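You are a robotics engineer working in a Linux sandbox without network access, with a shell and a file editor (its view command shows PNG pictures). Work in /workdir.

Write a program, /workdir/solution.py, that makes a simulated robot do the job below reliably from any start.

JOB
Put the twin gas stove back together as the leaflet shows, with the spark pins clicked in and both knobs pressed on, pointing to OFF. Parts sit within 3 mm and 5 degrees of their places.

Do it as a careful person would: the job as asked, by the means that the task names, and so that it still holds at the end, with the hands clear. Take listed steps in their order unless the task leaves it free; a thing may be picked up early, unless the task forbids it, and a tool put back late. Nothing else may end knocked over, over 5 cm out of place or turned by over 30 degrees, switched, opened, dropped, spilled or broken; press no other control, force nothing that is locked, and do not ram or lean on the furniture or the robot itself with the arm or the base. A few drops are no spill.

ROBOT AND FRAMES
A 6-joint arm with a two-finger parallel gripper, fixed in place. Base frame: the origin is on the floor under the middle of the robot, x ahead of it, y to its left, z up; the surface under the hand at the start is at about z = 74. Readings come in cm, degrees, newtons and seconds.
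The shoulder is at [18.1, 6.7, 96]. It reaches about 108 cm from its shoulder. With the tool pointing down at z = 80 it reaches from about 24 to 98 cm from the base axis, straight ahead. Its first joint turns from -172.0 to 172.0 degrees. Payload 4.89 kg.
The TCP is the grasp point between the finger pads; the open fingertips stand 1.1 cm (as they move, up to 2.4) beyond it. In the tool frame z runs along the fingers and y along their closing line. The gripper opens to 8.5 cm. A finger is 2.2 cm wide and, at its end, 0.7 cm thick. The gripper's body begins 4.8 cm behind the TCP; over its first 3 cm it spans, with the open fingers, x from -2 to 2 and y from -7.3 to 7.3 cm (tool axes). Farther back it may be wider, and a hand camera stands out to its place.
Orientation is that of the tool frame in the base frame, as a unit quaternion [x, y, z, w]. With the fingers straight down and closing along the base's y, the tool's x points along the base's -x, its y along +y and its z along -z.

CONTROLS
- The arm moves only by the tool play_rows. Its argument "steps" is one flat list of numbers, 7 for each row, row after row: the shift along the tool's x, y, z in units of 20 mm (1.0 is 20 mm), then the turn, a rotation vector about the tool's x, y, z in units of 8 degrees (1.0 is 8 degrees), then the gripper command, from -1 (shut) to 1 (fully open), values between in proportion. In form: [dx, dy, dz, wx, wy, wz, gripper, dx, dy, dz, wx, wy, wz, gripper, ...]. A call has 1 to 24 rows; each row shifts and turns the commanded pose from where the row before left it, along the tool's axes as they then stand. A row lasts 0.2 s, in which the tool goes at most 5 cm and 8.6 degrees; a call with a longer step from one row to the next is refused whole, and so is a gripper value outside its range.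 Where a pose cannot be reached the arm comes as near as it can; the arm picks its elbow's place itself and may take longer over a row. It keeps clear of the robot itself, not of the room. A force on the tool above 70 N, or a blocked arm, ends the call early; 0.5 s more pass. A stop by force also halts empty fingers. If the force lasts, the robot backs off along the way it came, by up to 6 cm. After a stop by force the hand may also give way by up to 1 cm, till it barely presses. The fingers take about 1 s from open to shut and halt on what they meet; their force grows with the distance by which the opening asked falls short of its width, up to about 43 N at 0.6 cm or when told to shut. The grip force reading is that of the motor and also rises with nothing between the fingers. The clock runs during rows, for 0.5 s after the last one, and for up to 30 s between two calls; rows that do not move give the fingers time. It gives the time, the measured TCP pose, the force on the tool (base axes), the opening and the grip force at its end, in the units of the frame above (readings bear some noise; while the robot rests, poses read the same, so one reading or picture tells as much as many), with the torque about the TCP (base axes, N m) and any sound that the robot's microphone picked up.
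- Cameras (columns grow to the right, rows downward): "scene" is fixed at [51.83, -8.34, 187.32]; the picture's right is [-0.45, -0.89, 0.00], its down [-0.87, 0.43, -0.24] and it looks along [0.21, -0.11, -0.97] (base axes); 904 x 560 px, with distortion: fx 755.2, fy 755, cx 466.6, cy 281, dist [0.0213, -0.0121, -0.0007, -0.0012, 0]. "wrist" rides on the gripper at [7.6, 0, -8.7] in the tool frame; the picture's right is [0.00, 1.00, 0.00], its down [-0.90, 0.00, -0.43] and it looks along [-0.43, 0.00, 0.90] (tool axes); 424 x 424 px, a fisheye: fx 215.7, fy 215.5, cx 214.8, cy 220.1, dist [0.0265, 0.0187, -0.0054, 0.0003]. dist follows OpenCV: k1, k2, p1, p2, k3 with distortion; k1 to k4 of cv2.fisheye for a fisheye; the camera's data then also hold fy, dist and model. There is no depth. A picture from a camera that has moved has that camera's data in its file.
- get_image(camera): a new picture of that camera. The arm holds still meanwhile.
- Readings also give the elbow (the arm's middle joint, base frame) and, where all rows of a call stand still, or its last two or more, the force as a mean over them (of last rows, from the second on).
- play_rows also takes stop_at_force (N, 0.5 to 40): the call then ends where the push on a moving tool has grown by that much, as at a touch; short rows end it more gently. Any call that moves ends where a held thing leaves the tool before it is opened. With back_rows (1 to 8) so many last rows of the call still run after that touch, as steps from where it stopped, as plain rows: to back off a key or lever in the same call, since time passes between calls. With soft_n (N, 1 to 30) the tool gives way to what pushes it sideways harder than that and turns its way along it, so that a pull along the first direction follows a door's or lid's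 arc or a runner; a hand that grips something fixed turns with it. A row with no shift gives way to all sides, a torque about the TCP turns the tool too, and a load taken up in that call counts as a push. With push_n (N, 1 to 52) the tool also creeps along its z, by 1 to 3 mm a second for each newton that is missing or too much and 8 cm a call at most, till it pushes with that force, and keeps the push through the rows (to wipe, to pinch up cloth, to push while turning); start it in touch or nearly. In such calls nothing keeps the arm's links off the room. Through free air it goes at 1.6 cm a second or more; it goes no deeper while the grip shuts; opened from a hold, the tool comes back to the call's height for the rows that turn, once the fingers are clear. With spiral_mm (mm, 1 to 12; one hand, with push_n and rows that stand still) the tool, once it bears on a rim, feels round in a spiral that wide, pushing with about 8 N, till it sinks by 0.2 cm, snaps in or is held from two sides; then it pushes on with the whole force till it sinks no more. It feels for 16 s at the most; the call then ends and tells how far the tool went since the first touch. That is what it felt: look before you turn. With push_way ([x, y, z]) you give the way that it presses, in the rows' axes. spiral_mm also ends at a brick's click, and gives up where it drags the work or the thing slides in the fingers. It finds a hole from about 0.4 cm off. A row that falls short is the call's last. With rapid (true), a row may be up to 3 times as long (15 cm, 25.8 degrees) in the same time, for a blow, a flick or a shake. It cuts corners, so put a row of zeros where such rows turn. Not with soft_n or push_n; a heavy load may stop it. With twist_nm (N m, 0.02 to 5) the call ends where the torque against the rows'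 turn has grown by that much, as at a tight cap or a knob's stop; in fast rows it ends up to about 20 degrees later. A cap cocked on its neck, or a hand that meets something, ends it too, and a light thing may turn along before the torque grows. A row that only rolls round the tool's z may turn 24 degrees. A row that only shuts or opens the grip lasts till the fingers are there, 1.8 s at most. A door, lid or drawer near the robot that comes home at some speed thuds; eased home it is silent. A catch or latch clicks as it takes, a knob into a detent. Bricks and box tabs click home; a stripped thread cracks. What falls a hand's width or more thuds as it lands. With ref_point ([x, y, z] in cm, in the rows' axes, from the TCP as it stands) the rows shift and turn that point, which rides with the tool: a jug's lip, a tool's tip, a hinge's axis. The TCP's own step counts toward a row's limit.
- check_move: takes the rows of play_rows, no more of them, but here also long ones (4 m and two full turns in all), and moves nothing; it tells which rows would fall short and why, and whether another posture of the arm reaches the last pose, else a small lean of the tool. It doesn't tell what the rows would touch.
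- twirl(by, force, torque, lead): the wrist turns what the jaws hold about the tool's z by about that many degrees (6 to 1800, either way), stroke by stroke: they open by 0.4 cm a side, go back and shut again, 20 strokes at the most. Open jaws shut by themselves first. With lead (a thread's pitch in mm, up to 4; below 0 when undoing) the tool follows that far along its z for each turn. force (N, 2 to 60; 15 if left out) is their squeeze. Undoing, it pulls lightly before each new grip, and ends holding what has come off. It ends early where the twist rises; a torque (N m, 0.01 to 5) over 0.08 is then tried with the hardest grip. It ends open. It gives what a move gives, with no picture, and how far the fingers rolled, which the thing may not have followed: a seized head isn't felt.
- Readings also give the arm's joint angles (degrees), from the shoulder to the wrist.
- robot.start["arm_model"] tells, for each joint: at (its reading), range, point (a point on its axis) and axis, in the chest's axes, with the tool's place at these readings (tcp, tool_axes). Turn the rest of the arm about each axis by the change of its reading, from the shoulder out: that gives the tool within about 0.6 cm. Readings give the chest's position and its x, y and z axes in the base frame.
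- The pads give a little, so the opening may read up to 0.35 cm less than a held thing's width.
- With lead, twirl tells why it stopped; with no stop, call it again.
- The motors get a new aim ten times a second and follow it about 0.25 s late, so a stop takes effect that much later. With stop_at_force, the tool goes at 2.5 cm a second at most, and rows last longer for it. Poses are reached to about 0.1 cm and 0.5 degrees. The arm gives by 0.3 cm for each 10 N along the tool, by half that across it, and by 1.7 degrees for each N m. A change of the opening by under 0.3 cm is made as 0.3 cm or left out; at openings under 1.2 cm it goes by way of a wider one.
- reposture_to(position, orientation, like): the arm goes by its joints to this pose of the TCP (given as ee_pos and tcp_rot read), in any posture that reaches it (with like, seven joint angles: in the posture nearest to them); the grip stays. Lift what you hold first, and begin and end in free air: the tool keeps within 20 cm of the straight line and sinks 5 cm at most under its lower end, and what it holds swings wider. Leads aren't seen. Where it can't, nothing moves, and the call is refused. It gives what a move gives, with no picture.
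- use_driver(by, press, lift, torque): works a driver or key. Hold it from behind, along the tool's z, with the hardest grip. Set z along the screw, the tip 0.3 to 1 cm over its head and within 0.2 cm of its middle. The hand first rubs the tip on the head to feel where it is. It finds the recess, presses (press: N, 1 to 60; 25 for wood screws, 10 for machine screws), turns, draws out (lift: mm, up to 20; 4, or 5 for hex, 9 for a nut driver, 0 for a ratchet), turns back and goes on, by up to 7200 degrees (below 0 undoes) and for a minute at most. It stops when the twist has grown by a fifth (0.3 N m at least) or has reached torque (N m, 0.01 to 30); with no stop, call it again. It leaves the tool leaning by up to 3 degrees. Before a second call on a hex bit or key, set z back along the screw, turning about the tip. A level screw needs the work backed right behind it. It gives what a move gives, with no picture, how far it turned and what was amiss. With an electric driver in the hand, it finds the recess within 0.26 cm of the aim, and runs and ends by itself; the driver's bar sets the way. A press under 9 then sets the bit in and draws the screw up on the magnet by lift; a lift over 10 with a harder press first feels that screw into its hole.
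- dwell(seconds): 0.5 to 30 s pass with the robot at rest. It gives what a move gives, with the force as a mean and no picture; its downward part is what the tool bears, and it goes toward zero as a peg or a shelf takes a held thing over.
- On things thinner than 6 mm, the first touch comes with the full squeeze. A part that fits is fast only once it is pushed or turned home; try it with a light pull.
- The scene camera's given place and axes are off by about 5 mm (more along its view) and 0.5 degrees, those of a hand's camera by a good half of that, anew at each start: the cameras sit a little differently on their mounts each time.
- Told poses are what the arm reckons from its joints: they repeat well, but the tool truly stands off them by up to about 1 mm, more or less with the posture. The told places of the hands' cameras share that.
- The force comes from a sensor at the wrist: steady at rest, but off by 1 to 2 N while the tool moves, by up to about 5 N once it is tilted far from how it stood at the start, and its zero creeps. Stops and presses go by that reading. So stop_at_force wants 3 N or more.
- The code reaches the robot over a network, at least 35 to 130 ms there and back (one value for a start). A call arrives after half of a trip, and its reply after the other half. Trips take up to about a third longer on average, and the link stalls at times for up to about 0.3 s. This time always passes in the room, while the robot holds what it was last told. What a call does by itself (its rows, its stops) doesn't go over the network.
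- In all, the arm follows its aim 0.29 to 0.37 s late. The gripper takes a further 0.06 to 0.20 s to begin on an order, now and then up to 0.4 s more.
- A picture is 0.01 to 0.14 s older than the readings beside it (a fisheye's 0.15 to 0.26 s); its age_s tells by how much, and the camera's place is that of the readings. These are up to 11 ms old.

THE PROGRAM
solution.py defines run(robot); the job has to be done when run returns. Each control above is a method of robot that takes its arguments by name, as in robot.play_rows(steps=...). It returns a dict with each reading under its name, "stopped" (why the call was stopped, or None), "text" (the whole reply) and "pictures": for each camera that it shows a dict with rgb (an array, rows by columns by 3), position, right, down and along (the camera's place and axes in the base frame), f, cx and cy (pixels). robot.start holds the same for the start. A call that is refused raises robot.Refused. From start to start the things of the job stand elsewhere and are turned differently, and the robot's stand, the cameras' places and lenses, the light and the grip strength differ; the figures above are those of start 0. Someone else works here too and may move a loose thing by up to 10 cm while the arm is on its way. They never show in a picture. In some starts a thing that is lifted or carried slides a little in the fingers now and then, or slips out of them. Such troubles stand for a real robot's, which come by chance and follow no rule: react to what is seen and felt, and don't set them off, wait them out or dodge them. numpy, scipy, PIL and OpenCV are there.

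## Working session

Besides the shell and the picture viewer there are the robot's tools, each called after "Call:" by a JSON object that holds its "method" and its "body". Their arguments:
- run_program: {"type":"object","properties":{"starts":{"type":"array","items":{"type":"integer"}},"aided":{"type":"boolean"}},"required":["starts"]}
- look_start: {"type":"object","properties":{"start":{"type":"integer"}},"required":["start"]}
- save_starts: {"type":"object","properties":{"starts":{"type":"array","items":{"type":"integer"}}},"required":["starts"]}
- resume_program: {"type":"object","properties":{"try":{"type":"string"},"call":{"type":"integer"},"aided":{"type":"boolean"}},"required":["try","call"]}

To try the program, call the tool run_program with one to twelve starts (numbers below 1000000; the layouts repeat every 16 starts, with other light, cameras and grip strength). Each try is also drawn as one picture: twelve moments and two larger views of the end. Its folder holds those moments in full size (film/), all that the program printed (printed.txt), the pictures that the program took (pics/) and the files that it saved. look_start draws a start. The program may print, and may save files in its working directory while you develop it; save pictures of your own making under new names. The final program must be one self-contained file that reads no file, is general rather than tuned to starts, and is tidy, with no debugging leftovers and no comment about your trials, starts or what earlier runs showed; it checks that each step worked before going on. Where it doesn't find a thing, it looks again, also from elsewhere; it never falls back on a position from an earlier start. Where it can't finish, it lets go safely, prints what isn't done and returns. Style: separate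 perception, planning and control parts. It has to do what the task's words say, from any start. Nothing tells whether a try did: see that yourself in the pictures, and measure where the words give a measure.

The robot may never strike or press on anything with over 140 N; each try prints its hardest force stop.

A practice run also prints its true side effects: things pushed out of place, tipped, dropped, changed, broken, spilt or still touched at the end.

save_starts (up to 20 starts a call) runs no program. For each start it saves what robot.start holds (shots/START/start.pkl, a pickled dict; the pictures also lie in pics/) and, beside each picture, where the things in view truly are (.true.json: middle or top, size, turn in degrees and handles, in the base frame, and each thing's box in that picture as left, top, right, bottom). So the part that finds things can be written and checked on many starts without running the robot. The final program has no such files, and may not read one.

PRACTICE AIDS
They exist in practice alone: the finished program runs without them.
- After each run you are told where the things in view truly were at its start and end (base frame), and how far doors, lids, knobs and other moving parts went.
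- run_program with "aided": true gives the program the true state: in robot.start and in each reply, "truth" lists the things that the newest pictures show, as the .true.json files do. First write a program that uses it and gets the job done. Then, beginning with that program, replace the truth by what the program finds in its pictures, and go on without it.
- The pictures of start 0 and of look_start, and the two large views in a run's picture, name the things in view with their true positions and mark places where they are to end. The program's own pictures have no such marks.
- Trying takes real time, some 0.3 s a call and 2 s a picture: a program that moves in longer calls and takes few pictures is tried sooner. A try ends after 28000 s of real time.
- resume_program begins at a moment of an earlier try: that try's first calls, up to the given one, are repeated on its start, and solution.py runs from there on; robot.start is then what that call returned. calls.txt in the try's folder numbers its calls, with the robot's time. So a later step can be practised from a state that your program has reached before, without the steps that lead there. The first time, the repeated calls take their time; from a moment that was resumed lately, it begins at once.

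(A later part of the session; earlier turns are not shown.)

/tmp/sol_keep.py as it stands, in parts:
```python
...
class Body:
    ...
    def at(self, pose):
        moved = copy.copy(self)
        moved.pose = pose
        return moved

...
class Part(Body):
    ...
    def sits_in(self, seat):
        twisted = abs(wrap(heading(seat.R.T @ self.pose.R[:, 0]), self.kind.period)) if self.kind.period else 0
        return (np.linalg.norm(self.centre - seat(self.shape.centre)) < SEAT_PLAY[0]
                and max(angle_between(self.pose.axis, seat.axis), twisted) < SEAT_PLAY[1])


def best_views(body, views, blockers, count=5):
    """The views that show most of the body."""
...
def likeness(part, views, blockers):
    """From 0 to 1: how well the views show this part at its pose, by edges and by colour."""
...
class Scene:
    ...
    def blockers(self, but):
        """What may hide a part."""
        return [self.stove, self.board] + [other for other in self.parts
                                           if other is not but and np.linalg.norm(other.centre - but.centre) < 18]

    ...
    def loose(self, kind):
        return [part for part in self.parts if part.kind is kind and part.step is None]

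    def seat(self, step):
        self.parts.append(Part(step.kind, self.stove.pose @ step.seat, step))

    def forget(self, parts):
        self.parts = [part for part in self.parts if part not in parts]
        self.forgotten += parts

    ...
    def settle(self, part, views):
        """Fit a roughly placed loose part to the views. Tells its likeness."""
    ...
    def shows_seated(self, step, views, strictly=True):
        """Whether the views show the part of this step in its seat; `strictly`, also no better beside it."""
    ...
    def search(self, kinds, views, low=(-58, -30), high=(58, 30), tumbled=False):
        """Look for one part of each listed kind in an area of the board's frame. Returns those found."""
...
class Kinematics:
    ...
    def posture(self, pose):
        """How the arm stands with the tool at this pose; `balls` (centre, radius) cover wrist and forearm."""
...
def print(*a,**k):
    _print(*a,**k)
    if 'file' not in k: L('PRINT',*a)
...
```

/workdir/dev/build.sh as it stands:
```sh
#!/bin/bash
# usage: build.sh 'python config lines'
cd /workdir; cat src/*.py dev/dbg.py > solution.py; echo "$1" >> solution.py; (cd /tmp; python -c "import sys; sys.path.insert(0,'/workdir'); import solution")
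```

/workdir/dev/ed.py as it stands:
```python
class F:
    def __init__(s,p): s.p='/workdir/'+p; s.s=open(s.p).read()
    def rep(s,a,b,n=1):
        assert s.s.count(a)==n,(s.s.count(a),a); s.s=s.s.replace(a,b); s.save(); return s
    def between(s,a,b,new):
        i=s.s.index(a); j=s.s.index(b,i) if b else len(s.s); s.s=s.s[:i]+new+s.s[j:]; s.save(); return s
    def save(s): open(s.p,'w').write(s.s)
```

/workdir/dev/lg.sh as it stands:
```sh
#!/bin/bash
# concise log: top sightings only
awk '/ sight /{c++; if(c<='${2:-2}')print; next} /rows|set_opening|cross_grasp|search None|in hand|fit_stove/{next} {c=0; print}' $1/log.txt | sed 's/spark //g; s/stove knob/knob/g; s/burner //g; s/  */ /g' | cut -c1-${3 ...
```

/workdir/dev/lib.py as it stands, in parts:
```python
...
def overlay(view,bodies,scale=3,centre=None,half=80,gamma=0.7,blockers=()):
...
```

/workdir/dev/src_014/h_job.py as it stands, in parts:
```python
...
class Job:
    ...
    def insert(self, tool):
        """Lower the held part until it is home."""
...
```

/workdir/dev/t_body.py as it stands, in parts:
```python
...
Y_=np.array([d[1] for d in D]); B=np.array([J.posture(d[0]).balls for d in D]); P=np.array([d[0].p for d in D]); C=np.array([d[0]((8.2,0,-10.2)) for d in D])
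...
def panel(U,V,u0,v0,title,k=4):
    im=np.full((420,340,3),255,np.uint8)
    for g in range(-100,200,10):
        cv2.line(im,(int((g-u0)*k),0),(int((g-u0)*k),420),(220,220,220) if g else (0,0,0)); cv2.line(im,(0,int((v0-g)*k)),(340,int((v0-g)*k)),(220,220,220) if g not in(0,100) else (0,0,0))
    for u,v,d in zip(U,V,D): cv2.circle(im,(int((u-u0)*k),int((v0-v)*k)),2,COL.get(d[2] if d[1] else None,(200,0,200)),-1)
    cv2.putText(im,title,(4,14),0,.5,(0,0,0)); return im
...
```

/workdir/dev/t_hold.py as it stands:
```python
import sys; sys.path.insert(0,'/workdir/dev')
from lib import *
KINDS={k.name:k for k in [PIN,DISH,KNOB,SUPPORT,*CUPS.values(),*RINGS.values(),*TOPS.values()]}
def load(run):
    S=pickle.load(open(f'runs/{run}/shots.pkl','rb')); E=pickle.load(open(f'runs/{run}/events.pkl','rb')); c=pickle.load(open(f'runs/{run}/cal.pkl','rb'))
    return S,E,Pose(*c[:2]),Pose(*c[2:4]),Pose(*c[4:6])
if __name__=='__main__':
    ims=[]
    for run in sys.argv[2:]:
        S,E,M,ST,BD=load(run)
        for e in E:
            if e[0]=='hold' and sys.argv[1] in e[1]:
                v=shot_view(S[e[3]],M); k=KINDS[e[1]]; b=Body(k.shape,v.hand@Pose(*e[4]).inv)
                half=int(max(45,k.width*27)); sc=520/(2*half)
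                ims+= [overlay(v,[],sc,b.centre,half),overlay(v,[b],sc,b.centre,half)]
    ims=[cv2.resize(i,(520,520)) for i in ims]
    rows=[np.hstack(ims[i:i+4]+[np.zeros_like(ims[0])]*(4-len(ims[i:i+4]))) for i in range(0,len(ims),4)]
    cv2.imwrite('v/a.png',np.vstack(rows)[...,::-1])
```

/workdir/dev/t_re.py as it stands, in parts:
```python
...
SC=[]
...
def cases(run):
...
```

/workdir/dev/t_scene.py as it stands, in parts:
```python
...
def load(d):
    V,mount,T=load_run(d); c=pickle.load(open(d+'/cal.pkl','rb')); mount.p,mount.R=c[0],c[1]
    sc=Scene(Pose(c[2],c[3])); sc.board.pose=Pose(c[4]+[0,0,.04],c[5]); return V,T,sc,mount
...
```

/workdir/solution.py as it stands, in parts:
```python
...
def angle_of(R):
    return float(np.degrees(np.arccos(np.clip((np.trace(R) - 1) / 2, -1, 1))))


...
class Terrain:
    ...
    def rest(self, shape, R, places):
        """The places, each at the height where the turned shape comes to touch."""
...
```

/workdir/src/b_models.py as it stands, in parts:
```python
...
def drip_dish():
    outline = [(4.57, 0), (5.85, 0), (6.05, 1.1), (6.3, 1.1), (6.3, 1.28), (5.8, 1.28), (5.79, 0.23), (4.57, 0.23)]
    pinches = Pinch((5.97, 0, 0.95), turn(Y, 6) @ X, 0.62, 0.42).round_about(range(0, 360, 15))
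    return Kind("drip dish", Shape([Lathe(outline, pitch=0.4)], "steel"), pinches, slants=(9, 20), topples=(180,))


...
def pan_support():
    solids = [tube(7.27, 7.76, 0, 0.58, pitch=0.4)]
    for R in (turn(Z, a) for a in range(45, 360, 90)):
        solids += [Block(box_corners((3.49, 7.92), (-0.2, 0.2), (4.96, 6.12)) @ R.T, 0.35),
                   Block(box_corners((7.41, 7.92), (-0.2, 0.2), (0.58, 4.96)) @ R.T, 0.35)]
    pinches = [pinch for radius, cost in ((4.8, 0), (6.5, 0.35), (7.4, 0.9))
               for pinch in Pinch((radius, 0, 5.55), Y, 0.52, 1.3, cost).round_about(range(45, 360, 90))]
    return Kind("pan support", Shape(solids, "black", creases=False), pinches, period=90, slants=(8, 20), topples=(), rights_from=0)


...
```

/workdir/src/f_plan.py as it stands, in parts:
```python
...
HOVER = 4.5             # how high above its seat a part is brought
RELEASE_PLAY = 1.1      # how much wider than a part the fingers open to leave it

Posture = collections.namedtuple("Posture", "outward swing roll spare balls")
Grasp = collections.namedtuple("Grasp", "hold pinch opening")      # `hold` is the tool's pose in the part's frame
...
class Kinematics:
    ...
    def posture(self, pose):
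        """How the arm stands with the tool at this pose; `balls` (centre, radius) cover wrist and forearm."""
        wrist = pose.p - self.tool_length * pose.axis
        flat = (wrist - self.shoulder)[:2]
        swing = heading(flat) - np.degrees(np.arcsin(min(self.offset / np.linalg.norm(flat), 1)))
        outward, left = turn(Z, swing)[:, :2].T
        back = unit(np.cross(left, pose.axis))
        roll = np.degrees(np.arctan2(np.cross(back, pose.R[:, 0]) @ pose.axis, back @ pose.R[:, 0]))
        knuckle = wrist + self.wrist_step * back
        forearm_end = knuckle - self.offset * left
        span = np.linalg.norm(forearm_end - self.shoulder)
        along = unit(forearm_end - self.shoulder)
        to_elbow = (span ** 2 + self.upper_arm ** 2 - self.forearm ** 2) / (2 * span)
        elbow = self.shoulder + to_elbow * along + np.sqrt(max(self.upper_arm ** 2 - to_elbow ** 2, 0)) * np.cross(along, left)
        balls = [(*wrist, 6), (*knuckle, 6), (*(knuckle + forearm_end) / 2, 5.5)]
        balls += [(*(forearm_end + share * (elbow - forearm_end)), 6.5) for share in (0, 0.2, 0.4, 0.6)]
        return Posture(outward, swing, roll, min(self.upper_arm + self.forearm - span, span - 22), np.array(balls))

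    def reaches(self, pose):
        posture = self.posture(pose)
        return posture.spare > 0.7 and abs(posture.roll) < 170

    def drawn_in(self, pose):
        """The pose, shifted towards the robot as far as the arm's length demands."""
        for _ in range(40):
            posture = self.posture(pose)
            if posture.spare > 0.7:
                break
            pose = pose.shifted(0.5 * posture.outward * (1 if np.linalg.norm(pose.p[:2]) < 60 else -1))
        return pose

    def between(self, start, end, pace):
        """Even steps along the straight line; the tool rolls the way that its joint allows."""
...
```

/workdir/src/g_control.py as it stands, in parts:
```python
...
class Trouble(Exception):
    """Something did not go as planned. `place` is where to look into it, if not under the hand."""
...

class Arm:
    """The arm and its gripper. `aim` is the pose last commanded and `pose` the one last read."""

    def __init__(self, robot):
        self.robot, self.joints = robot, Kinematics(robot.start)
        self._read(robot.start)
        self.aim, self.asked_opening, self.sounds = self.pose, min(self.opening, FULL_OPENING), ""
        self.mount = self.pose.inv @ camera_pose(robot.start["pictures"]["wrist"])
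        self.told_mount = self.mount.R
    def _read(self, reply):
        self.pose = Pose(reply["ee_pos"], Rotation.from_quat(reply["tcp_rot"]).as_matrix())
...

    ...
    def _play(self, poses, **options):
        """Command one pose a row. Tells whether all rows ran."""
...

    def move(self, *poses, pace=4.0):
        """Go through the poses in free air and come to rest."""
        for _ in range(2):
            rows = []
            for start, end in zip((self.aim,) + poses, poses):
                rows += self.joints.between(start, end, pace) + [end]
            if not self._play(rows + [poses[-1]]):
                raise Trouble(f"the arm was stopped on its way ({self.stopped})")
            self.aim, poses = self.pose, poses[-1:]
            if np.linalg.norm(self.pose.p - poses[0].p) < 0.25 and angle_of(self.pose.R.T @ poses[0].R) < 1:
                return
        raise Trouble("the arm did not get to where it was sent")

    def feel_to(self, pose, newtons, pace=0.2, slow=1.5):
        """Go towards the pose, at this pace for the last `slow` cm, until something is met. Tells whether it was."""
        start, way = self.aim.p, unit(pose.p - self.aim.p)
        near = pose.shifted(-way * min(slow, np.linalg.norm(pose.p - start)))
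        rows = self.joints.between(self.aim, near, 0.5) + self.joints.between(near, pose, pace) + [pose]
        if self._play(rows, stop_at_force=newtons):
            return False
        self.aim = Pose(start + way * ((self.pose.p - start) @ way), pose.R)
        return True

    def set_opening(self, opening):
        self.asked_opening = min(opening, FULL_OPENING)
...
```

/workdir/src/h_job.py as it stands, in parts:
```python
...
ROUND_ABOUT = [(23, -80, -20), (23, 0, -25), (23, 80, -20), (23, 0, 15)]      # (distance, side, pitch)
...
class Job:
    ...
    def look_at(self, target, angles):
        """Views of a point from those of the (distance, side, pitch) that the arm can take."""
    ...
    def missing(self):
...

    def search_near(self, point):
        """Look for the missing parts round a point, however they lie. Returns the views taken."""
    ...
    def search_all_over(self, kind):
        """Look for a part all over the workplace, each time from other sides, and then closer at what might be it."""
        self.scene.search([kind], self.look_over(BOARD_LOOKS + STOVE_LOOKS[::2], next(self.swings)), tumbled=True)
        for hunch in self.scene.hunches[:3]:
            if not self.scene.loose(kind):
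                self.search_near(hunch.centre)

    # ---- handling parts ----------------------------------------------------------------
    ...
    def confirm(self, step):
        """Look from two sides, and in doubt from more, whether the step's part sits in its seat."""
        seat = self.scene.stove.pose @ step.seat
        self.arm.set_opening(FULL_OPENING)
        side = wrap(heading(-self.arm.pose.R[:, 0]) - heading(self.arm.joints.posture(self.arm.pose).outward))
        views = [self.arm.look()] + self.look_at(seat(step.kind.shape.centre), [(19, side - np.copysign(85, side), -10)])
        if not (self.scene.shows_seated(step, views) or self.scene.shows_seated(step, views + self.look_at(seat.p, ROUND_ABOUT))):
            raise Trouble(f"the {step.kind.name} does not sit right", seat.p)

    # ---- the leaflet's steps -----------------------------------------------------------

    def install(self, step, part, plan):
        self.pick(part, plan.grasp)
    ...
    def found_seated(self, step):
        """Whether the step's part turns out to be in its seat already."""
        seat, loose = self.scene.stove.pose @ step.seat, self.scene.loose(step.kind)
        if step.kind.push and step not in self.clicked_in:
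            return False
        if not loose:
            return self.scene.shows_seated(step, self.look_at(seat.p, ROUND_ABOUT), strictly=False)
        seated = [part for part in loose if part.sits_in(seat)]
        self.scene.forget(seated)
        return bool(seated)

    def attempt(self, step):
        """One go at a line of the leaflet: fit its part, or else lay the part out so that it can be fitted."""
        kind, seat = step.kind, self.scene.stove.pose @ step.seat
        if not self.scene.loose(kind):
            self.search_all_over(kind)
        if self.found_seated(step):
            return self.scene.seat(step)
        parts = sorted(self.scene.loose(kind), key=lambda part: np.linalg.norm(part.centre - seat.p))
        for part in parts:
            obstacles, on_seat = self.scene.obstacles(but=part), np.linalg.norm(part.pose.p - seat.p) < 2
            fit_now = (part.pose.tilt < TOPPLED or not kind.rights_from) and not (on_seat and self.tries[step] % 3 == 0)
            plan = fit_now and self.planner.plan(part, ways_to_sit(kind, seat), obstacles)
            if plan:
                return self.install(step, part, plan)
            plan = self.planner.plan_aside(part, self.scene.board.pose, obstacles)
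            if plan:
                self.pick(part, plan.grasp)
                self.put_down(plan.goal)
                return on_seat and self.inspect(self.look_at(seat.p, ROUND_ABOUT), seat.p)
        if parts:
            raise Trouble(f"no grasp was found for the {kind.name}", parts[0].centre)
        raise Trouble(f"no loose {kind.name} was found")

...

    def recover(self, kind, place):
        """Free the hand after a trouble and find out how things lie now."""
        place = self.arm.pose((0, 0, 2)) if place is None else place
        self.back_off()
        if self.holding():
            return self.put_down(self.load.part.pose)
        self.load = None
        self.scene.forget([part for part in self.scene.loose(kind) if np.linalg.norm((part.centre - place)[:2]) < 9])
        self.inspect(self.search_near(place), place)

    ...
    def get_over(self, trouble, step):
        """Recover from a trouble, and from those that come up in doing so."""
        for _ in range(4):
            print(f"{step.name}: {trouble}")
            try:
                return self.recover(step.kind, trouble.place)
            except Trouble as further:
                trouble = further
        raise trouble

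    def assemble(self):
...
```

View /workdir/v/a.png

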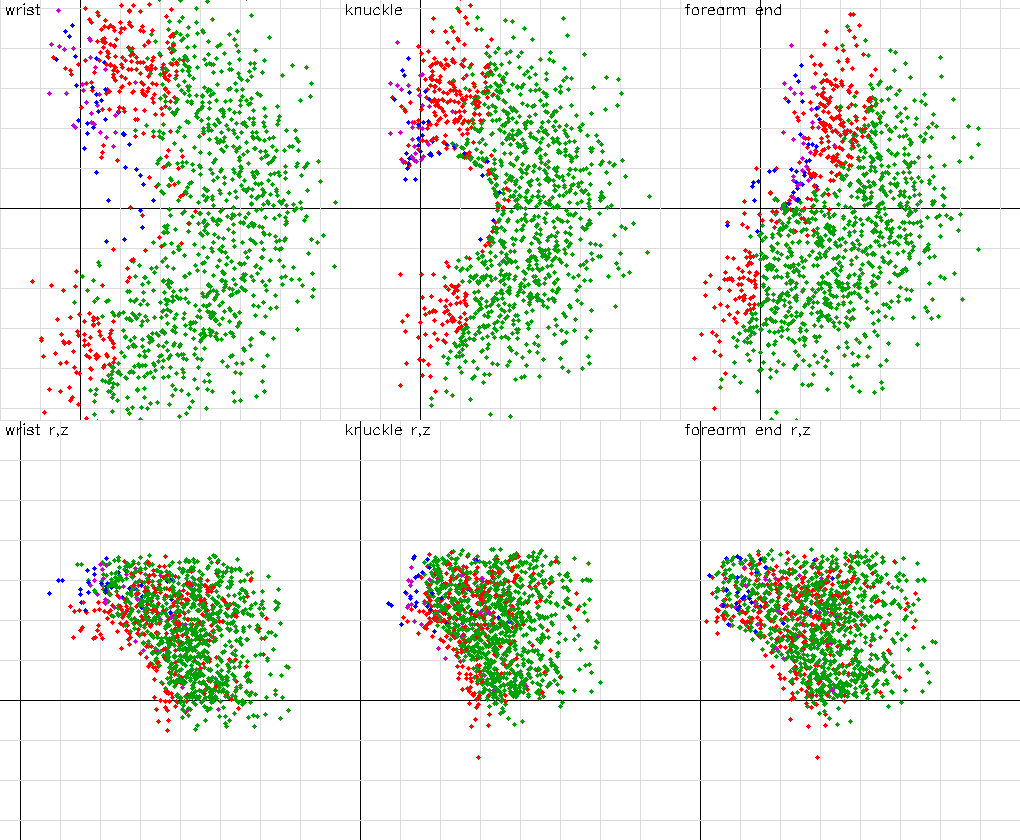

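```bash
cd /workdir; cat > dev/t_q.py <<'E'
from t_body import *
PS=[J.posture(d[0]) for d in D]; sw=np.array([p.swing for p in PS]); E=B[:,3,:3]-J.shoulder
out_=np.array([e@p.outward for e,p in zip(E,PS)]); span=np.linalg.norm(E,axis=1)
cv2.imwrite('v/a.png',np.hstack([panel(sw/3,out_,-55,70,'swing/3, outward'),panel(out_[:],E[:,2]+1e3*(np.abs(sw+30)>70),-25,70,'outward, up'),panel(sw/3,np.degrees(np.arctan2(E[:,2],out_))/2,-55,90,'swing/3, elev/2')]))
for lo in range(-150,100,10):
    m=(sw>=lo)&(sw<lo+10)&(out_>10); print(lo,m.sum(),Y_[m].sum(),end=' | ')
E
rm -f v/a.png; python dev/t_q.py | tail -1
```

```text
-150 1 0 | -140 7 7 | -130 24 23 | -120 35 29 | -110 69 10 | -100 56 0 | -90 72 0 | -80 46 0 | -70 62 0 | -60 51 0 | -50 50 0 | -40 44 0 | -30 54 0 | -20 54 0 | -10 48 1 | 0 52 0 | 10 59 2 | 20 52 1 | 30 59 13 | 40 78 39 | 50 53 39 | 60 67 64 | 70 40 38 | 80 15 15 | 90 1 1 | 
```

View /workdir/v/a.png

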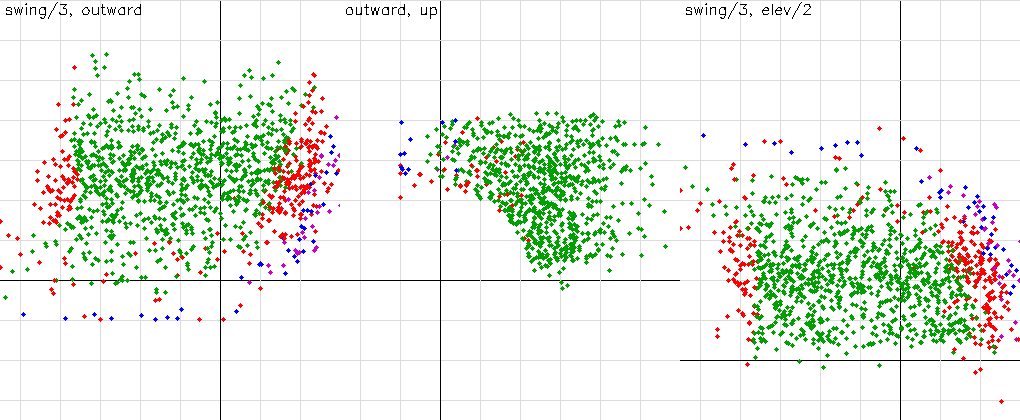

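```bash
cd /workdir; cat > dev/t_q.py <<'E'
from t_body import *
PS=[J.posture(d[0]) for d in D]; sw=np.array([p.swing for p in PS]); E=B[:,3,:3]-J.shoulder
out_=np.array([e@p.outward for e,p in zip(E,PS)]); m=(out_>10)
print(np.sort(sw[m&Y_&(sw<0)])[-14:].round(1), np.sort(sw[m&Y_&(sw>-20)])[:10].round(1)); k=Y_&(sw>-106)&(sw<30); print(np.sort(out_[k])[-12:].round(1),B[k][np.argsort(out_[k])[-12:],3,2].round(0))
E
python dev/t_q.py | tail -2; dev/lg.sh runs/021_start57 2 150 | sed -n '/==== pan support/,$p' | head -34; rm -f v/a.png; cp runs/021_start57/film.png v/a.png; python -c "
import cv2; im=cv2.imread('v/a.png'); print(im.shape); cv2.imwrite('v/a.png',im[im.shape[0]*55//100:])"
```

```text
[-112.  -110.6 -110.4 -109.9 -109.8 -109.5 -109.5 -109.4 -109.1 -108.8 -108.  -106.7 -106.7   -1.8] [-1.8 11.1 17.1 28.9 30.9 31.9 32.1 32.8 33.4 36.3]
[ 6.3  6.5  6.6  7.1  7.1  7.8  9.1  9.3 11.5 11.7 14.2 20.3] [118. 120. 120. 120. 120. 125. 123. 123. 127. 120. 126. 117.]
[433 1060s] plan ==== pan support at [-33.91 12.07 3.1 ] ptilt 0 lean 7 depth 1.30 open 2.7 tooltilt 7 roll 24 w 0.52 goal tilt 0 tool 7 (0.5s)
[443 1081s] DEV DROP pan support row 5 at [ 80.37 -21.47 94.76]
[443 1081s] PRINT pan support on the left: the arm was stopped on its way (dev drop)
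[444 1083s] IN HAND CHANGED [-7.44 9.49 18.06] tilt 24 exp 0 dyaw -17 w 0.0
[452 1102s] search 0 of 1 (5.1s)
[452 1102s] seated drip dish 4 0.67 off [-0.06 0.03 -0.03] tilt 0.6 yaw 0.0 | vs seat truth-est [-0.05 -0.04 -0.07] tilt 0 yaw -37.0
[452 1102s] seated large top 4 0.79 off [-0.01 -0.01 -0.05] tilt 0.2 yaw -0.0 | vs seat truth-est [ 0.09 -0.04 -0.02] tilt 0 yaw 150.0
[452 1102s] plan ==== pan support at [37.73 7.43 3.07] ptilt 0 lean 0 depth 1.30 open 2.7 tooltilt 0 roll 15 w 0.52 goal tilt 0 tool 0 (0.6s)
[462 1130s] hold pan support 0.80 slid [ 0.01 -0. -0.07] [ 0. -0.4 -0. ] tilt 0.4 truth-est [ 0.07 0.02 -0.06] tilt 0 yaw 45.0
[463 1135s] touch [ 0.02 -0.02 0.02] 
[469 1146s] seated pan support 2 0.79 off [-0.03 0.02 0.02] tilt 0.1 yaw 0.6 | vs seat truth-est [0.02 0.03 0.01] tilt 0 yaw 46.0
[495 1198s] sight pan support 0.91 [-10.54 8.08 8.9 ] tilt 0 truth-est [ 0.05 0.01 -0.01] tilt 0 yaw 46.0
[495 1198s] sight pan support 0.89 [-27.39 9.81 5.97] tilt 24 truth-est [ 0.07 -0.02 0.02] tilt 24 yaw -67.0
[495 1198s] search 1 of 1 (19.4s)
[495 1198s] plan ==== pan support at [-27.39 9.81 5.97] ptilt 24 lean 15 depth 1.30 open 2.7 tooltilt 23 roll 11 w 0.52 goal tilt 0 tool 15 (0.3s)
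[505 1237s] DEV DROP pan support row 3 at [ 82.75 -18.91 97.61]
[505 1237s] PRINT pan support on the right: the arm was stopped on its way (dev drop)
[506 1239s] IN HAND CHANGED [ 4.27 -1.47 16.67] tilt 0 exp 15 dyaw 106 w 0.0
[514 1258s] sight pan support 0.84 [-10.44 8.02 8.91] tilt 0 truth-est [ 0.02 -0. -0.03] tilt 0 yaw 46.0
[514 1258s] search 0 of 1 (4.7s)
[514 1258s] seated pan support 4 0.75 off [ 0.06 -0.03 0.03] tilt 0.1 yaw 1.4 | vs seat truth-est [ 0.09 -0.04 0.01] tilt 0 yaw 46.0
[514 1258s] seated large top 4 0.76 off [ 0.03 -0.02 -0.02] tilt 0.2 yaw 0.0 | vs seat truth-est [ 0.09 -0.04 -0.02] tilt 0 yaw 150.0
[540 1316s] sight pan support 0.86 [-10.46 8.01 8.95] tilt 0 truth-est [ 0.04 0.01 -0.07] tilt 0 yaw 46.0
[540 1316s] search 0 of 1 (18.5s)
[548 1352s] seated pan support 4 0.06 off [-0.05 0.16 -0.02] tilt 0.3 yaw -0.2 | vs seat truth-est [-20.91 -0.04 0.01] tilt 0 yaw 46.0
[548 1352s] PRINT pan support on the right: no loose pan support was found
[557 1372s] search 0 of 1 (5.0s)
[557 1372s] seated drip dish 4 0.71 off [0.06 0.02 0. ] tilt 0.2 yaw 0.0 | vs seat truth-est [ 0.09 0.03 -0.07] tilt 0 yaw 83.0
[557 1372s] seated small top 4 0.68 off [ 0.04 0.01 -0.04] tilt 0.1 yaw -0.0 | vs seat truth-est [ 0.09 0.03 -0.02] tilt 0 yaw 32.0
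[583 1428s] sight pan support 0.89 [-10.46 8.03 8.96] tilt 0 truth-est [ 0.04 -0.01 -0.07] tilt 0 yaw 46.0
[583 1428s] search 0 of 1 (18.3s)
[591 1464s] seated pan support 4 0.05 off [-0.02 0.16 -0.07] tilt 0.1 yaw -0.2 | vs seat truth-est [-20.91 -0.04 0.01] tilt 0 yaw 46.0
[591 1464s] PRINT pan support on the right: no loose pan support was found
[600 1484s] search 0 of 1 (4.9s)
(1000, 1280, 3)
```

View /workdir/v/a.png

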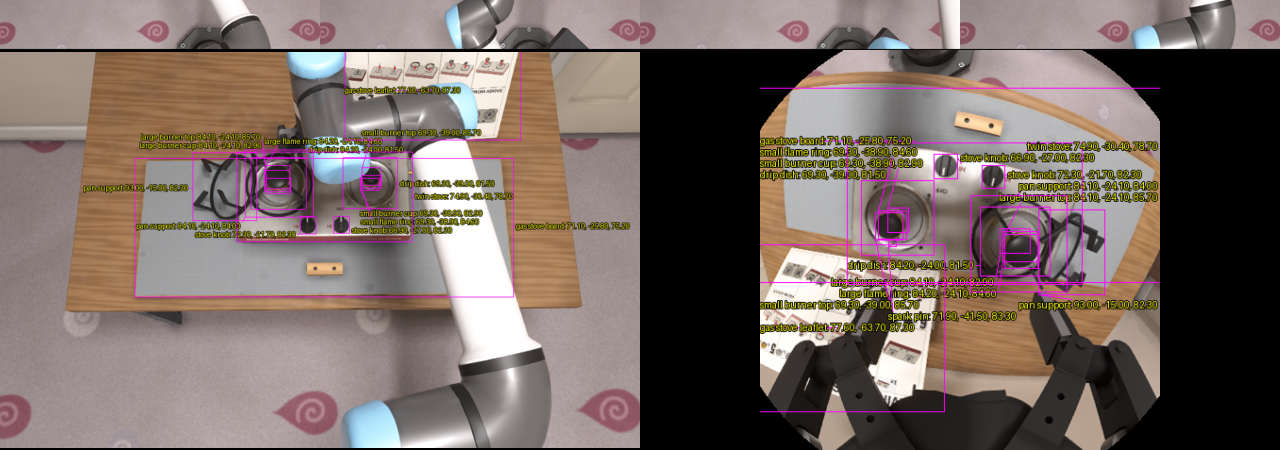

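```bash
cd /workdir; python - <<'E'
import sys; sys.path.insert(0,'dev')
from ed import F
f=F('src/f_plan.py')
f.rep('''        return Posture(outward, swing, roll, min(self.upper_arm + self.forearm - span, span - 22), np.array(balls))''',
'''        spare = min(self.upper_arm + self.forearm - span, span - 22, (forearm_end - self.shoulder) @ outward - 10)
        return Posture(outward, swing, roll, spare, np.array(balls))''')
f.rep('''        return posture.spare > 0.7 and abs(posture.roll) < 170''','''        return posture.spare > 0.7 and abs(posture.roll) < 170 and FREE_SWING[0] < posture.swing < FREE_SWING[1]''')
f.rep('''RELEASE_PLAY = 1.1      # how much wider than a part the fingers open to leave it
''','''RELEASE_PLAY = 1.1      # how much wider than a part the fingers open to leave it
FREE_SWING = -104, 30   # between these angles of the first joint the arm is clear of the robot's body
''')
f.rep('''"""The pose, shifted towards the robot as far as the arm's length demands."""''','''"""The pose, shifted towards the robot or away from it as far as the arm's length demands."""''')
f=F('src/g_control.py')
f.between('    def move(self','    def feel_to(self','''    def move(self, *poses, pace=4.0):
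        """Go through the poses in free air and come to rest. A small miss is corrected once."""
        for leeway in (1, 2):
            rows = []
            for start, end in zip((self.aim,) + poses, poses):
                rows += self.joints.between(start, end, pace) + [end]
            if not self._play(rows + [poses[-1]]):
                raise Trouble(f"the arm was stopped on its way ({self.stopped})")
            self.aim, poses = self.pose, poses[-1:]
            miss = max(np.linalg.norm(self.pose.p - poses[0].p) / 0.25, angle_of(self.pose.R.T @ poses[0].R) / 1.2)
            if miss < leeway:
                return
            if miss > 10:
                break
        raise OutOfReach("the arm did not get to where it was sent")

    def swing_home(self):
        """Go back to the pose of the start by the joints, which frees an arm that is hemmed in."""
        start = self.robot.start
        self._read(self.robot.reposture_to(position=list(start["ee_pos"]), orientation=list(start["tcp_rot"]),
                                           like=list(start["joint angles"])))
        self.aim = self.pose

''')
f.rep('''class Arm:''','''class OutOfReach(Trouble):
    """The arm fell short of a pose."""


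class Arm:''')
f=F('src/h_job.py')
f.rep('''            try:
                return self.recover(step.kind, trouble.place)
            except Trouble as further:
                trouble = further
''','''            try:
                return self.recover(step.kind, place)
            except OutOfReach as further:
                trouble = further
                self.arm.swing_home()
            except Trouble as further:
                trouble, place = further, self.place_of(further)
''')
f.rep('''        """Recover from a trouble, and from those that come up in doing so."""
''','''        """Recover from a trouble, and from those that come up in doing so."""
        place = self.place_of(trouble)
''')
f.rep('''        place = self.arm.pose((0, 0, 2)) if place is None else place
''','')
f.rep('''    def recover(self''','''    def place_of(self, trouble):
        return self.arm.pose((0, 0, 2)) if trouble.place is None else trouble.place

    def recover(self''')
f=F('src/b_models.py')
f.rep('slants=(9, 20), topples=(180,)','slants=(9, 20, 32, 44), topples=(180,)').rep('slants=(8, 20), topples=()','slants=(8, 20, 32, 44), topples=()')
E
python -c "
import pickle; s=pickle.load(open('shots/5/start.pkl','rb')); print([k for k in s], type(s['ee_pos']), s['joint angles'])"
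(python dev/t_plan.py 0 2 > /tmp/a.txt 2>&1 & python dev/t_plan.py 1 2 > /tmp/b.txt 2>&1; wait; cat /tmp/a.txt /tmp/b.txt | grep  NONE;  cat /tmp/a.txt /tmp/b.txt | grep -o "[a-z]* lean [2-9][0-9] [^|]*"); python dev/t_re.py 021_start57 1 | tail -4
cat src/*.py > solution.py; cat >> solution.py <<'E'
def run(robot):
    r=robot.reposture_to(position=[40.45,-34.35,112.4],orientation=[0.,1.,0.,0.],like=[-60.9,-3.2,0.0,95.9,92.7,90.0,-60.9]); print(r['stopped'],r['text'][:500])
E
```

```text
['stopped', 'text', 'time', 'ee_pos', 'tcp_rot', 'contact_force', 'wrist_torque', 'opening', 'gripper_force', 'joint angles', 'elbow', 'chest position', 'chest axes', 'pictures', 'arm_model'] <class 'list'> [6.7, 1.0, 0.0, 94.2, 95.1, 90.0, 6.7]
support lean 45 tool 45/45 spare 0.9 pc 0 d 1.30
support lean 55 tool 50/55 spare 1.3 pc 0.9 d 1.30
support lean 25 tool 18/25 spare 3.8 pc 0 d 1.30
support lean 35 tool 30/35 spare 1.8 pc 0.35 d 1.30
57 109 4 [ 3. -5.] 11s   top [ -3. -16.   1.] t0: 0.84 e0.03 t0 | false 0.25  top [  1. -10.   3.] t72
57 119 4 [ -8. -10.] 18s  knob [ -8. -11.   1.] t0: 0.74 e0.08 t0 y-0 | false 0.26 knob [  6. -18.   1.] t104
57 133 4 [-10.   4.] 6s  port [-27.  10.   6.] t24: MISSED | false 0.21 port [-12.  10.   9.] t1
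57 150 12 all 20s  port [-27.  10.   6.] t24: 0.89 e0.09 t24 y0 |
```

Call:
{"method": "resume_program", "body": {"try": "021_start58", "call": 126}}

```text
start 58: the program ran to its end; ended at 286 s after 1 calls; force stops 0; side effects: none; picture: runs/024_start58/film.png
truly, at the start (base frame, cm): drip dish middle [77.5, 21.3, 75.6], turned 172.0 degrees; large burner cup middle [74.0, 3.7, 76.5], turned -37.0 degrees; large flame ring middle [69.0, 10.9, 75.9], turned -138.0 degrees; large burner top middle [60.5, -0.4, 75.9], turned -135.0 degrees; pan support middle [93.5, -0.5, 78.1], turned -105.0 degrees; drip dish middle [19.8, -37.5, 75.7], turned 168.0 degrees; small burner cup middle [37.5, -33.9, 76.5], turned -135.0 degrees; small flame ring middle [29.6, -22.7, 75.9], turned -89.0 degrees; small burner top middle [34.9, -26.8, 75.9], turned -42.0 degrees; pan support middle [38.3, -48.9, 78.2], turned -135.0 degrees; stove knob middle [75.8, -4.0, 76.2], turned 122.0 degrees; stove knob middle [45.1, -6.8, 76.2], turned 8.0 degrees; twin stove middle [60.8, -23.3, 78.7], turned -135.0 degrees
truly, at the end (base frame, cm): drip dish middle [70.0, -17.0, 81.5], turned 157.0 degrees; large burner cup middle [74.0, 3.7, 76.5], turned -37.0 degrees; large flame ring middle [69.0, 10.9, 75.9], turned -138.0 degrees; large burner top middle [60.5, -0.4, 75.9], turned -135.0 degrees; pan support middle [93.6, -0.5, 78.1], turned -105.0 degrees; drip dish middle [19.3, -37.2, 75.7], turned 170.0 degrees; small burner cup middle [37.5, -33.9, 76.5], turned -135.0 degrees; small flame ring middle [29.6, -22.7, 75.9], turned -89.0 degrees; small burner top middle [34.9, -26.8, 75.9], turned -42.0 degrees; pan support middle [38.3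, -48.9, 78.2], turned -135.0 degrees; stove knob middle [75.8, -4.0, 76.2], turned 122.0 degrees; spark pin middle [57.8, -34.5, 83.3], turned -155.0 degrees; stove knob middle [45.1, -6.8, 76.2], turned 8.0 degrees; twin stove middle [60.8, -23.3, 78.7], turned -135.0 degrees; gas stove board middle [56.9, -18.7, 75.2], turned -135.0 degrees
None time: 285.6
ee_pos: [40.36, -34.36, 112.39]
tcp_rot: [-0.001, 1.0, 0.0, 0.001]
contact_force: [-0.1, 0.4, 0.3]
wrist_torque: [-0.03, -0.01, -0.04]
opening: 8.51
gripper_force: 0.1
joint angles: [-61.0, -3.3, 0.0, 96.0, 92.7, 89.9, -61.2]
elbow: [5.4, 2.52, 138.4]
chest position: [-0.01, 0.02, 96.0]
chest axes: [[1.0, 0.0, 0.0], [0.0, 1.0, 0.0], [0.0, 0.0, 1.0]]
```

```bash
cd /workdir; python - <<'E'
import sys; sys.path.insert(0,'dev')
from ed import F
f=F('src/h_job.py')
f.rep('''            if not self.scene.loose(kind):
                self.search_near(hunch.centre)''','''            if kind in self.missing():
                self.search_near(hunch.centre)''')
f.rep('''        if not self.scene.loose(kind):
            self.search_all_over(kind)
''','''        if kind in self.missing() and (self.tries[step] <= 2 or not self.scene.loose(kind)):
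            self.search_all_over(kind)
''')
f.between('''        seat, loose = self.scene.stove.pose @ step.seat, self.scene.loose(step.kind)''','    def attempt(','''        seat = self.scene.stove.pose @ step.seat
        if step.kind.push and step not in self.clicked_in:
            return False
        seated = [part for part in self.scene.loose(step.kind) if part.sits_in(seat)]
        if not seated and step.kind in self.missing():
            return self.scene.shows_seated(step, self.look_at(seat.p, ROUND_ABOUT), strictly=False)
        self.scene.forget(seated)
        return bool(seated)

''')
E
dev/build.sh 'DROPS=[(k,3,16) for k in ("dish","cup","ring","top","support")]; ATTEMPTS=6; SEED=2'
```

```text
(no output)
```

Call:
{"method": "run_program", "body": {"starts": [58,60,61], "aided": true}}

```text
start 58: the program ran to its end; ended at 1200 s after 506 calls; force stops 0; side effects: none; picture: runs/025_start58/film.png
truly, at the start (base frame, cm): drip dish middle [77.5, 21.3, 75.6], turned 172.0 degrees; large burner cup middle [74.0, 3.7, 76.5], turned -37.0 degrees; large flame ring middle [69.0, 10.9, 75.9], turned -138.0 degrees; large burner top middle [60.5, -0.4, 75.9], turned -135.0 degrees; pan support middle [93.5, -0.5, 78.1], turned -105.0 degrees; drip dish middle [19.8, -37.5, 75.7], turned 168.0 degrees; small burner cup middle [37.5, -33.9, 76.5], turned -135.0 degrees; small flame ring middle [29.6, -22.7, 75.9], turned -89.0 degrees; small burner top middle [34.9, -26.8, 75.9], turned -42.0 degrees; pan support middle [38.3, -48.9, 78.2], turned -135.0 degrees; stove knob middle [75.8, -4.0, 76.2], turned 122.0 degrees; stove knob middle [45.1, -6.8, 76.2], turned 8.0 degrees; twin stove middle [60.8, -23.3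, 78.7], turned -135.0 degrees
truly, at the end (base frame, cm): drip dish middle [70.0, -17.0, 81.5], turned 153.0 degrees; large burner cup middle [70.0, -17.0, 82.9], turned 21.0 degrees; large flame ring middle [70.0, -17.0, 84.6], turned -150.0 degrees; large burner top middle [70.0, -17.0, 85.7], turned -130.0 degrees; pan support middle [69.9, -17.0, 84.0], turned -135.0 degrees; drip dish middle [55.2, -31.8, 81.5], turned -144.0 degrees; small burner cup middle [55.1, -31.8, 82.9], turned -46.0 degrees; small flame ring middle [55.1, -31.8, 84.6], turned -58.0 degrees; small burner top middle [55.2, -31.8, 85.7], turned -39.0 degrees; pan support middle [55.1, -31.8, 84.0], turned 137.0 degrees; stove knob middle [52.8, -19.9, 82.3], turned -135.0 degrees; spark pin middle [57.8, -34.4, 83.3], turned -156.0 degrees; stove knob middle [58.1, -14.6, 82.3], turned -135.0 degrees; twin stove middle [60.8, -23.3, 78.7], turned -135.0 degrees; gas stove board middle [56.9, -18.7, 75.2], turned -135.0 degrees; gas stove leaflet middle [74.1, -47.2, 87.3], turned -144.0 degrees
drip dish on the left: the arm was stopped on its way (dev drop)
drip dish on the right: the arm was stopped on its way (dev drop)
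large burner cup on the left: the arm was stopped on its way (dev drop)
small burner cup on the right: the arm was stopped on its way (dev drop)
large flame ring on the left: the arm was stopped on its way (dev drop)
small flame ring on the right: the arm was stopped on its way (dev drop)
large burner top on the left: the arm was stopped on its way (dev drop)
small burner top on the right: the arm was stopped on its way (dev drop)
pan support on the left: the arm was stopped on its way (dev drop)
pan support on the right: the arm was stopped on its way (dev drop)
The stove is back together.
calls 506 pics 149 cpu 178

start 60: the program ran to its end; ended at 1868 s after 787 calls; force stops 0; side effects: none; picture: runs/025_start60/film.png
truly, at the start (base frame, cm): drip dish middle [89.1, 14.3, 75.7], turned 50.0 degrees; large burner cup middle [80.5, 0.0, 76.5], turned -50.0 degrees; large flame ring middle [71.8, 6.7, 75.9], turned -135.0 degrees; large burner top middle [67.5, -0.4, 75.9], turned -135.0 degrees; pan support middle [101.8, -0.6, 78.0], turned 143.0 degrees; drip dish middle [31.5, -37.8, 75.7], turned -135.0 degrees; small burner cup middle [44.5, -34.0, 76.5], turned -135.0 degrees; small flame ring middle [33.9, -25.1, 75.9], turned -75.0 degrees; small burner top middle [53.4, -3.6, 75.3], turned 29.0 degrees; pan support middle [45.4, -48.9, 78.2], turned -135.0 degrees; spark pin middle [57.8, -9.4, 77.0], turned -135.0 degrees; stove knob middle [85.7, -6.0, 76.2], turned -104.0 degrees; spark pin middle [54.7, -12.5, 77.0], turned -135.0 degrees; stove knob middle [45.0, -12.1, 75.8], turned -146.0 degrees; gas stove board middle [64.0, -18.8, 75.2], turned -135.0 degrees; twin stove middle [67.9, -23.3, 78.7], turned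 -135.0 degrees
truly, at the end (base frame, cm): drip dish middle [81.6, 0.8, 75.7], turned 28.0 degrees; large burner cup middle [77.1, -17.0, 82.9], turned -42.0 degrees; large flame ring middle [77.1, -17.0, 84.6], turned -148.0 degrees; large burner top middle [77.1, -17.0, 85.7], turned -126.0 degrees; pan support middle [77.1, -17.0, 84.0], turned 135.0 degrees; drip dish middle [77.1, -17.1, 81.5], turned -120.0 degrees; small burner cup middle [62.3, -31.9, 82.9], turned -24.0 degrees; small flame ring middle [62.2, -31.9, 84.6], turned -63.0 degrees; small burner top middle [62.2, -31.8, 85.7], turned 27.0 degrees; pan support middle [62.2, -31.8, 84.0], turned -45.0 degrees; stove knob middle [59.8, -19.9, 82.3], turned -135.0 degrees; spark pin middle [64.8, -34.5, 83.3], turned -145.0 degrees; stove knob middle [65.2, -14.6, 82.3], turned -135.0 degrees; twin stove middle [67.9, -23.4, 78.7], turned -135.0 degrees; gas stove board middle [64.0, -18.8, 75.2], turned -135.0 degrees; gas stove leaflet middle [71.5, -55.8, 87.3], turned -140.0 degrees
drip dish on the left: the arm was stopped on its way (dev drop)
drip dish on the right: no loose drip dish was found
drip dish on the right: no loose drip dish was found
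drip dish on the right: no loose drip dish was found
drip dish on the right: no loose drip dish was found
drip dish on the right: no loose drip dish was found
drip dish on the right: no loose drip dish was found
SKIP gave up on the drip dish on the right
large burner cup on the left: the arm was stopped on its way (dev drop)
small burner cup on the right: the arm was stopped on its way (dev drop)
large flame ring on the left: the arm was stopped on its way (dev drop)
small flame ring on the right: the arm was stopped on its way (dev drop)
large burner top on the left: the arm was stopped on its way (dev drop)
small burner top on the right: the small burner top is not between the fingers
small burner top on the right: the arm was stopped on its way (dev drop)
pan support on the left: the arm was stopped on its way (dev drop)
pan support on the right: the arm was stopped on its way (dev drop)
The stove is back together.
calls 787 pics 288 cpu 318

start 61: the program ran to its end; ended at 2723 s after 1057 calls; force stops 0; side effects: none; picture: runs/025_start61/film.png
truly, at the start (base frame, cm): drip dish middle [84.4, 18.7, 75.7], turned -57.0 degrees; large burner cup middle [78.1, 1.8, 76.5], turned -135.0 degrees; large flame ring middle [70.4, 8.1, 75.9], turned -59.0 degrees; large burner top middle [67.5, -0.4, 75.9], turned -135.0 degrees; pan support middle [98.1, -1.2, 78.2], turned 11.0 degrees; drip dish middle [29.8, -39.7, 75.7], turned 30.0 degrees; small burner cup middle [44.5, -33.9, 76.5], turned -135.0 degrees; small flame ring middle [42.4, -25.2, 75.9], turned 54.0 degrees; small burner top middle [50.5, -7.4, 75.6], turned 148.0 degrees; pan support middle [45.4, -48.9, 78.2], turned -135.0 degrees; spark pin middle [57.8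, -9.4, 77.0], turned -135.0 degrees; stove knob middle [54.1, -3.0, 75.8], turned -54.0 degrees; spark pin middle [54.7, -12.5, 77.0], turned -135.0 degrees; stove knob middle [45.8, -13.2, 76.2], turned 163.0 degrees
truly, at the end (base frame, cm): drip dish middle [77.1, -16.9, 81.5], turned -52.0 degrees; large burner cup middle [77.1, -17.0, 82.9], turned -104.0 degrees; large flame ring middle [77.1, -16.9, 84.6], turned -54.0 degrees; large burner top middle [77.1, -17.0, 85.7], turned -122.0 degrees; pan support middle [77.0, -17.0, 84.0], turned 44.0 degrees; drip dish middle [62.3, -31.9, 81.5], turned 39.0 degrees; small burner cup middle [45.2, -34.0, 76.6], turned -134.0 degrees; small flame ring middle [68.3, 3.6, 75.9], turned 97.0 degrees; small burner top middle [62.4, -31.7, 83.1], turned 146.0 degrees; pan support middle [62.2, -31.8, 84.0], turned -45.0 degrees; stove knob middle [65.2, -14.6, 82.3], turned -135.0 degrees; spark pin middle [64.9, -34.4, 83.3], turned -145.0 degrees; stove knob middle [59.8, -19.9, 82.3], turned -135.0 degrees; twin stove middle [67.9, -23.3, 78.7], turned -135.0 degrees; gas stove board middle [64.0, -18.7, 75.2], turned -135.0 degrees; gas stove leaflet middle [68.8, -58.0, 87.3], turned -143.0 degrees
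drip dish on the left: the arm was stopped on its way (dev drop)
drip dish on the right: the arm was stopped on its way (dev drop)
large burner cup on the left: the arm was stopped on its way (dev drop)
small burner cup on the right: the arm was stopped on its way (dev drop)
small burner cup on the right: no loose small burner cup was found
small burner cup on the right: no loose small burner cup was found
small burner cup on the right: no loose small burner cup was found
small burner cup on the right: no loose small burner cup was found
small burner cup on the right: no loose small burner cup was found
SKIP gave up on the small burner cup on the right
large flame ring on the left: the arm was stopped on its way (dev drop)
large flame ring on the left: the large flame ring is not between the fingers
small flame ring on the right: the arm was stopped on its way (dev drop)
small flame ring on the right: the arm was stopped on its way (stopped in row 5: the held thing left the tool; the commanded pose is now the measured one)
small flame ring on the right: the small flame ring does not sit right
large burner top on the left: the arm was stopped on its way (dev drop)
small burner top on the right: the arm was stopped on its way (dev drop)
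Out of its seat: small flame ring on the right
small flame ring on the right: the small flame ring does not sit right
SKIP gave up on the small flame ring on the right
small burner top on the right: the small burner top does not sit right
small burner top on the right: the small burner top does not sit right
small burner top on the right: the small burner top does not sit right
small burner top on the right: the small burner top does not sit right
small burner top on the right: the small burner top does not sit right
SKIP gave up on the small burner top on the right
pan support on the left: the arm was stopped on its way (dev drop)
pan support on the right: the arm was stopped on its way (dev drop)
The stove is back together.
calls 1057 pics 384 cpu 643
```

```bash
cd /workdir; dev/lg.sh runs/025_start60 2 140 | sed -n '/==== drip/,$p' | head -22; echo; dev/lg.sh runs/025_start61 3 140 | sed -n '/==== small cup/,$p' | head -22
```

```text
[ 75 185s] plan ==== drip dish at [-41.12 -5.58 0.63] ptilt 0 lean 6 depth 0.42 open 2.8 tooltilt 6 roll 22 w 0.62 goal tilt 0 tool 6 (1.4s)
[ 86 210s] DEV DROP drip dish row 8 at [ 79.84 -11.48 89.94]
[ 86 210s] PRINT drip dish on the left: the arm was stopped on its way (dev drop)
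[ 87 212s] IN HAND CHANGED [ 3.53 19.31 16.9 ] tilt 0 exp 0 dyaw 98 w 0.0
[ 95 229s] sight drip dish 0.75 [-26.31 -1.35 0.63] tilt 0 truth-est [-0.01 -0.11 0.07] tilt 0 yaw 28.0
[ 95 229s] sight drip dish 0.50 [-26.38 -1.07 0.93] tilt 180 truth-est [ 0.06 -0.39 -0.23] tilt 0 yaw 28.0
[ 95 229s] search 0 of 1 (3.9s)
[121 283s] sight drip dish 0.81 [-26.31 -1.35 0.69] tilt 0 truth-est [-0.02 -0.1 0. ] tilt 0 yaw 28.0
[121 283s] sight drip dish 0.62 [36.55 -9.44 0.69] tilt 1 truth-est [-0.14 -0.07 0. ] tilt 0 yaw -135.0
[121 283s] search 0 of 1 (17.3s)
[129 318s] seated drip dish 4 0.13 off [ 0.02 -0.03 0.01] tilt 0.1 yaw -0.0 | vs seat truth-est [-15.81 -9.51 -5.74] tilt 0 yaw 28.0
[129 318s] plan ==== drip dish at [36.53 -9.44 0.64] ptilt 0 lean 6 depth 0.42 open 2.8 tooltilt 6 roll -38 w 0.62 goal tilt 0 tool 6 (1.7s)
[139 341s] hold drip dish 0.66 slid [ 0. -0.07 0.03] [ 0. -0.2 -0.1] tilt 0.2 truth-est [ 0.02 -0.02 0.12] tilt 0 yaw -120.0
[140 346s] touch [-0.05 -0.04 -0.03] 
[146 355s] seated drip dish 2 0.58 off [0.06 0.02 0.01] tilt 0.3 yaw 0.0 | vs seat truth-est [ 0.02 -0.02 0.06] tilt 0 yaw -120.0
[172 404s] sight drip dish 0.79 [-26.33 -1.37 0.65] tilt 0 truth-est [ 0.01 -0.09 0.04] tilt 0 yaw 28.0
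[172 404s] sight drip dish 0.51 [-26.38 -1.26 0.59] tilt 180 truth-est [ 0.06 -0.19 0.1 ] tilt 0 yaw 28.0
[172 404s] search 0 of 1 (15.6s)
[180 435s] seated drip dish 4 0.14 off [ 0.05 -0.02 -0.06] tilt 0.2 yaw -0.0 | vs seat truth-est [-20.98 -0.02 0.06] tilt 0 yaw -120.0
[180 435s] PRINT drip dish on the right: no loose drip dish was found
[189 454s] search 0 of 1 (3.3s)
[215 505s] sight drip dish 0.80 [-26.31 -1.37 0.66] tilt 0 truth-est [-0.01 -0.09 0.03] tilt 0 yaw 28.0

[185 440s] plan ==== small cup at [24.49 -2.96 1.42] ptilt 0 lean 0 depth 0.80 open 6.6 tooltilt 0 roll 77 w 4.4 goal tilt 0 tool 0 (0.9s)
[192 456s] review small cup 0.66 d 2 moved [-0.03 -0.04 0. ] truth-est [-0.06 -0.09 -0.06] tilt 0 yaw -135.0
[196 464s] DEV DROP small cup row 2 at [ 50.43 -33.15 87.71]
[196 464s] PRINT small cup on the right: the arm was stopped on its way (dev drop)
[197 467s] IN HAND CHANGED [-1.93 -4.9 15.85] tilt 47 exp 0 dyaw -105 w 0.0
[205 483s] sight small cup 0.52 [24.04 -2.44 1.52] tilt 49 truth-est [ 0.07 -0.04 -0.05] tilt 47 yaw -134.0
[205 483s] search 0 of 1 (12.7s)
[205 483s] seated drip dish 4 0.60 off [ 0.06 -0.01 0.05] tilt 0.4 yaw 0.0 | vs seat truth-est [ 0.12 -0.01 -0.08] tilt 0 yaw 37.0
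[231 547s] search 0 of 1 (39.8s)
[239 595s] search 0 of 1 (12.8s)
[247 626s] seated small cup 4 0.15 off [ 0.01 -0.09 0.05] tilt 0.0 yaw -0.0 | vs seat truth-est [ 13.62 -10.55 -6.41] tilt 47 yaw -134.0
[247 626s] PRINT small cup on the right: no loose small cup was found
[256 645s] search 0 of 1 (10.8s)
[256 645s] seated drip dish 4 0.68 off [ 0.05 -0.01 0.01] tilt 0.3 yaw 0.0 | vs seat truth-est [ 0.12 -0.01 -0.08] tilt 0 yaw 37.0
[282 707s] search 0 of 1 (40.4s)
[290 753s] search 0 of 1 (13.9s)
[298 785s] seated small cup 4 0.16 off [ 0.01 -0.07 0.02] tilt 0.0 yaw -0.0 | vs seat truth-est [ 13.62 -10.55 -6.41] tilt 47 yaw -134.0
[298 785s] PRINT small cup on the right: no loose small cup was found
[307 804s] sight small cup 0.46 [28.92 14.87 2.43] tilt 77 truth-est [ -4.82 -17.35 -0.96] tilt 47 yaw -134.0
[307 804s] search 0 of 1 (11.0s)
[307 804s] seated drip dish 4 0.68 off [ 0.05 -0. 0.02] tilt 0.2 yaw 0.0 | vs seat truth-est [ 0.12 -0.01 -0.08] tilt 0 yaw 37.0
[333 865s] sight small cup 0.47 [-9.6 7.65 10.26] tilt 19 truth-est [ 33.7 -10.16 -8.8 ] tilt 47 yaw -134.0
```

```bash
cd /workdir; cat > dev/t_ov.py <<'E'
import sys; sys.path.insert(0,'/workdir/dev')
from t_re import *
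run,word=sys.argv[1:3]; C=[c for c in cases(run) if any(word in n for n in c[0][1])]; ims=[]; p=None
for k in eval(sys.argv[3]):
    e,sc,V,T=C[k]; SC.clear(); sc.search([KINDS[n] for n in e[1]],V,*e[4][:2],tumbled=True); t=T[0]
    m=[(s,q) for s,q in SC if np.linalg.norm(q.centre-t['centre'])<1.5]; print(len(V),[(round(float(s),2),round(q.pose.tilt)) for s,q in m])
    if p is None: p=max(m,key=first)[1]
    bl=sc.blockers(p); W=best_views(p,V,bl)[:4]; print('  with known pose',sc.settle(p.at(p.pose),V),[round(float(likeness(p,[v],bl)),2) for v in W])
    ims.append(np.hstack([overlay(v,[p],3,p.centre,45,blockers=bl) for v in W]))
cv2.imwrite('v/a.png',np.vstack(ims)[...,::-1])
E
rm -f v/a.png; python dev/t_ov.py 025_start61 "small burner cup" "[0,1]"
```

```text
4 [(0.52, 49), (0.52, 49), (0.52, 49), (0.52, 49)]
  with known pose 0.5196707939887593 [0.5, 0.53, 0.59, 0.55]
12 []
  with known pose 0.5480677360988714 [0.56, 0.58, 0.55, 0.46]
```

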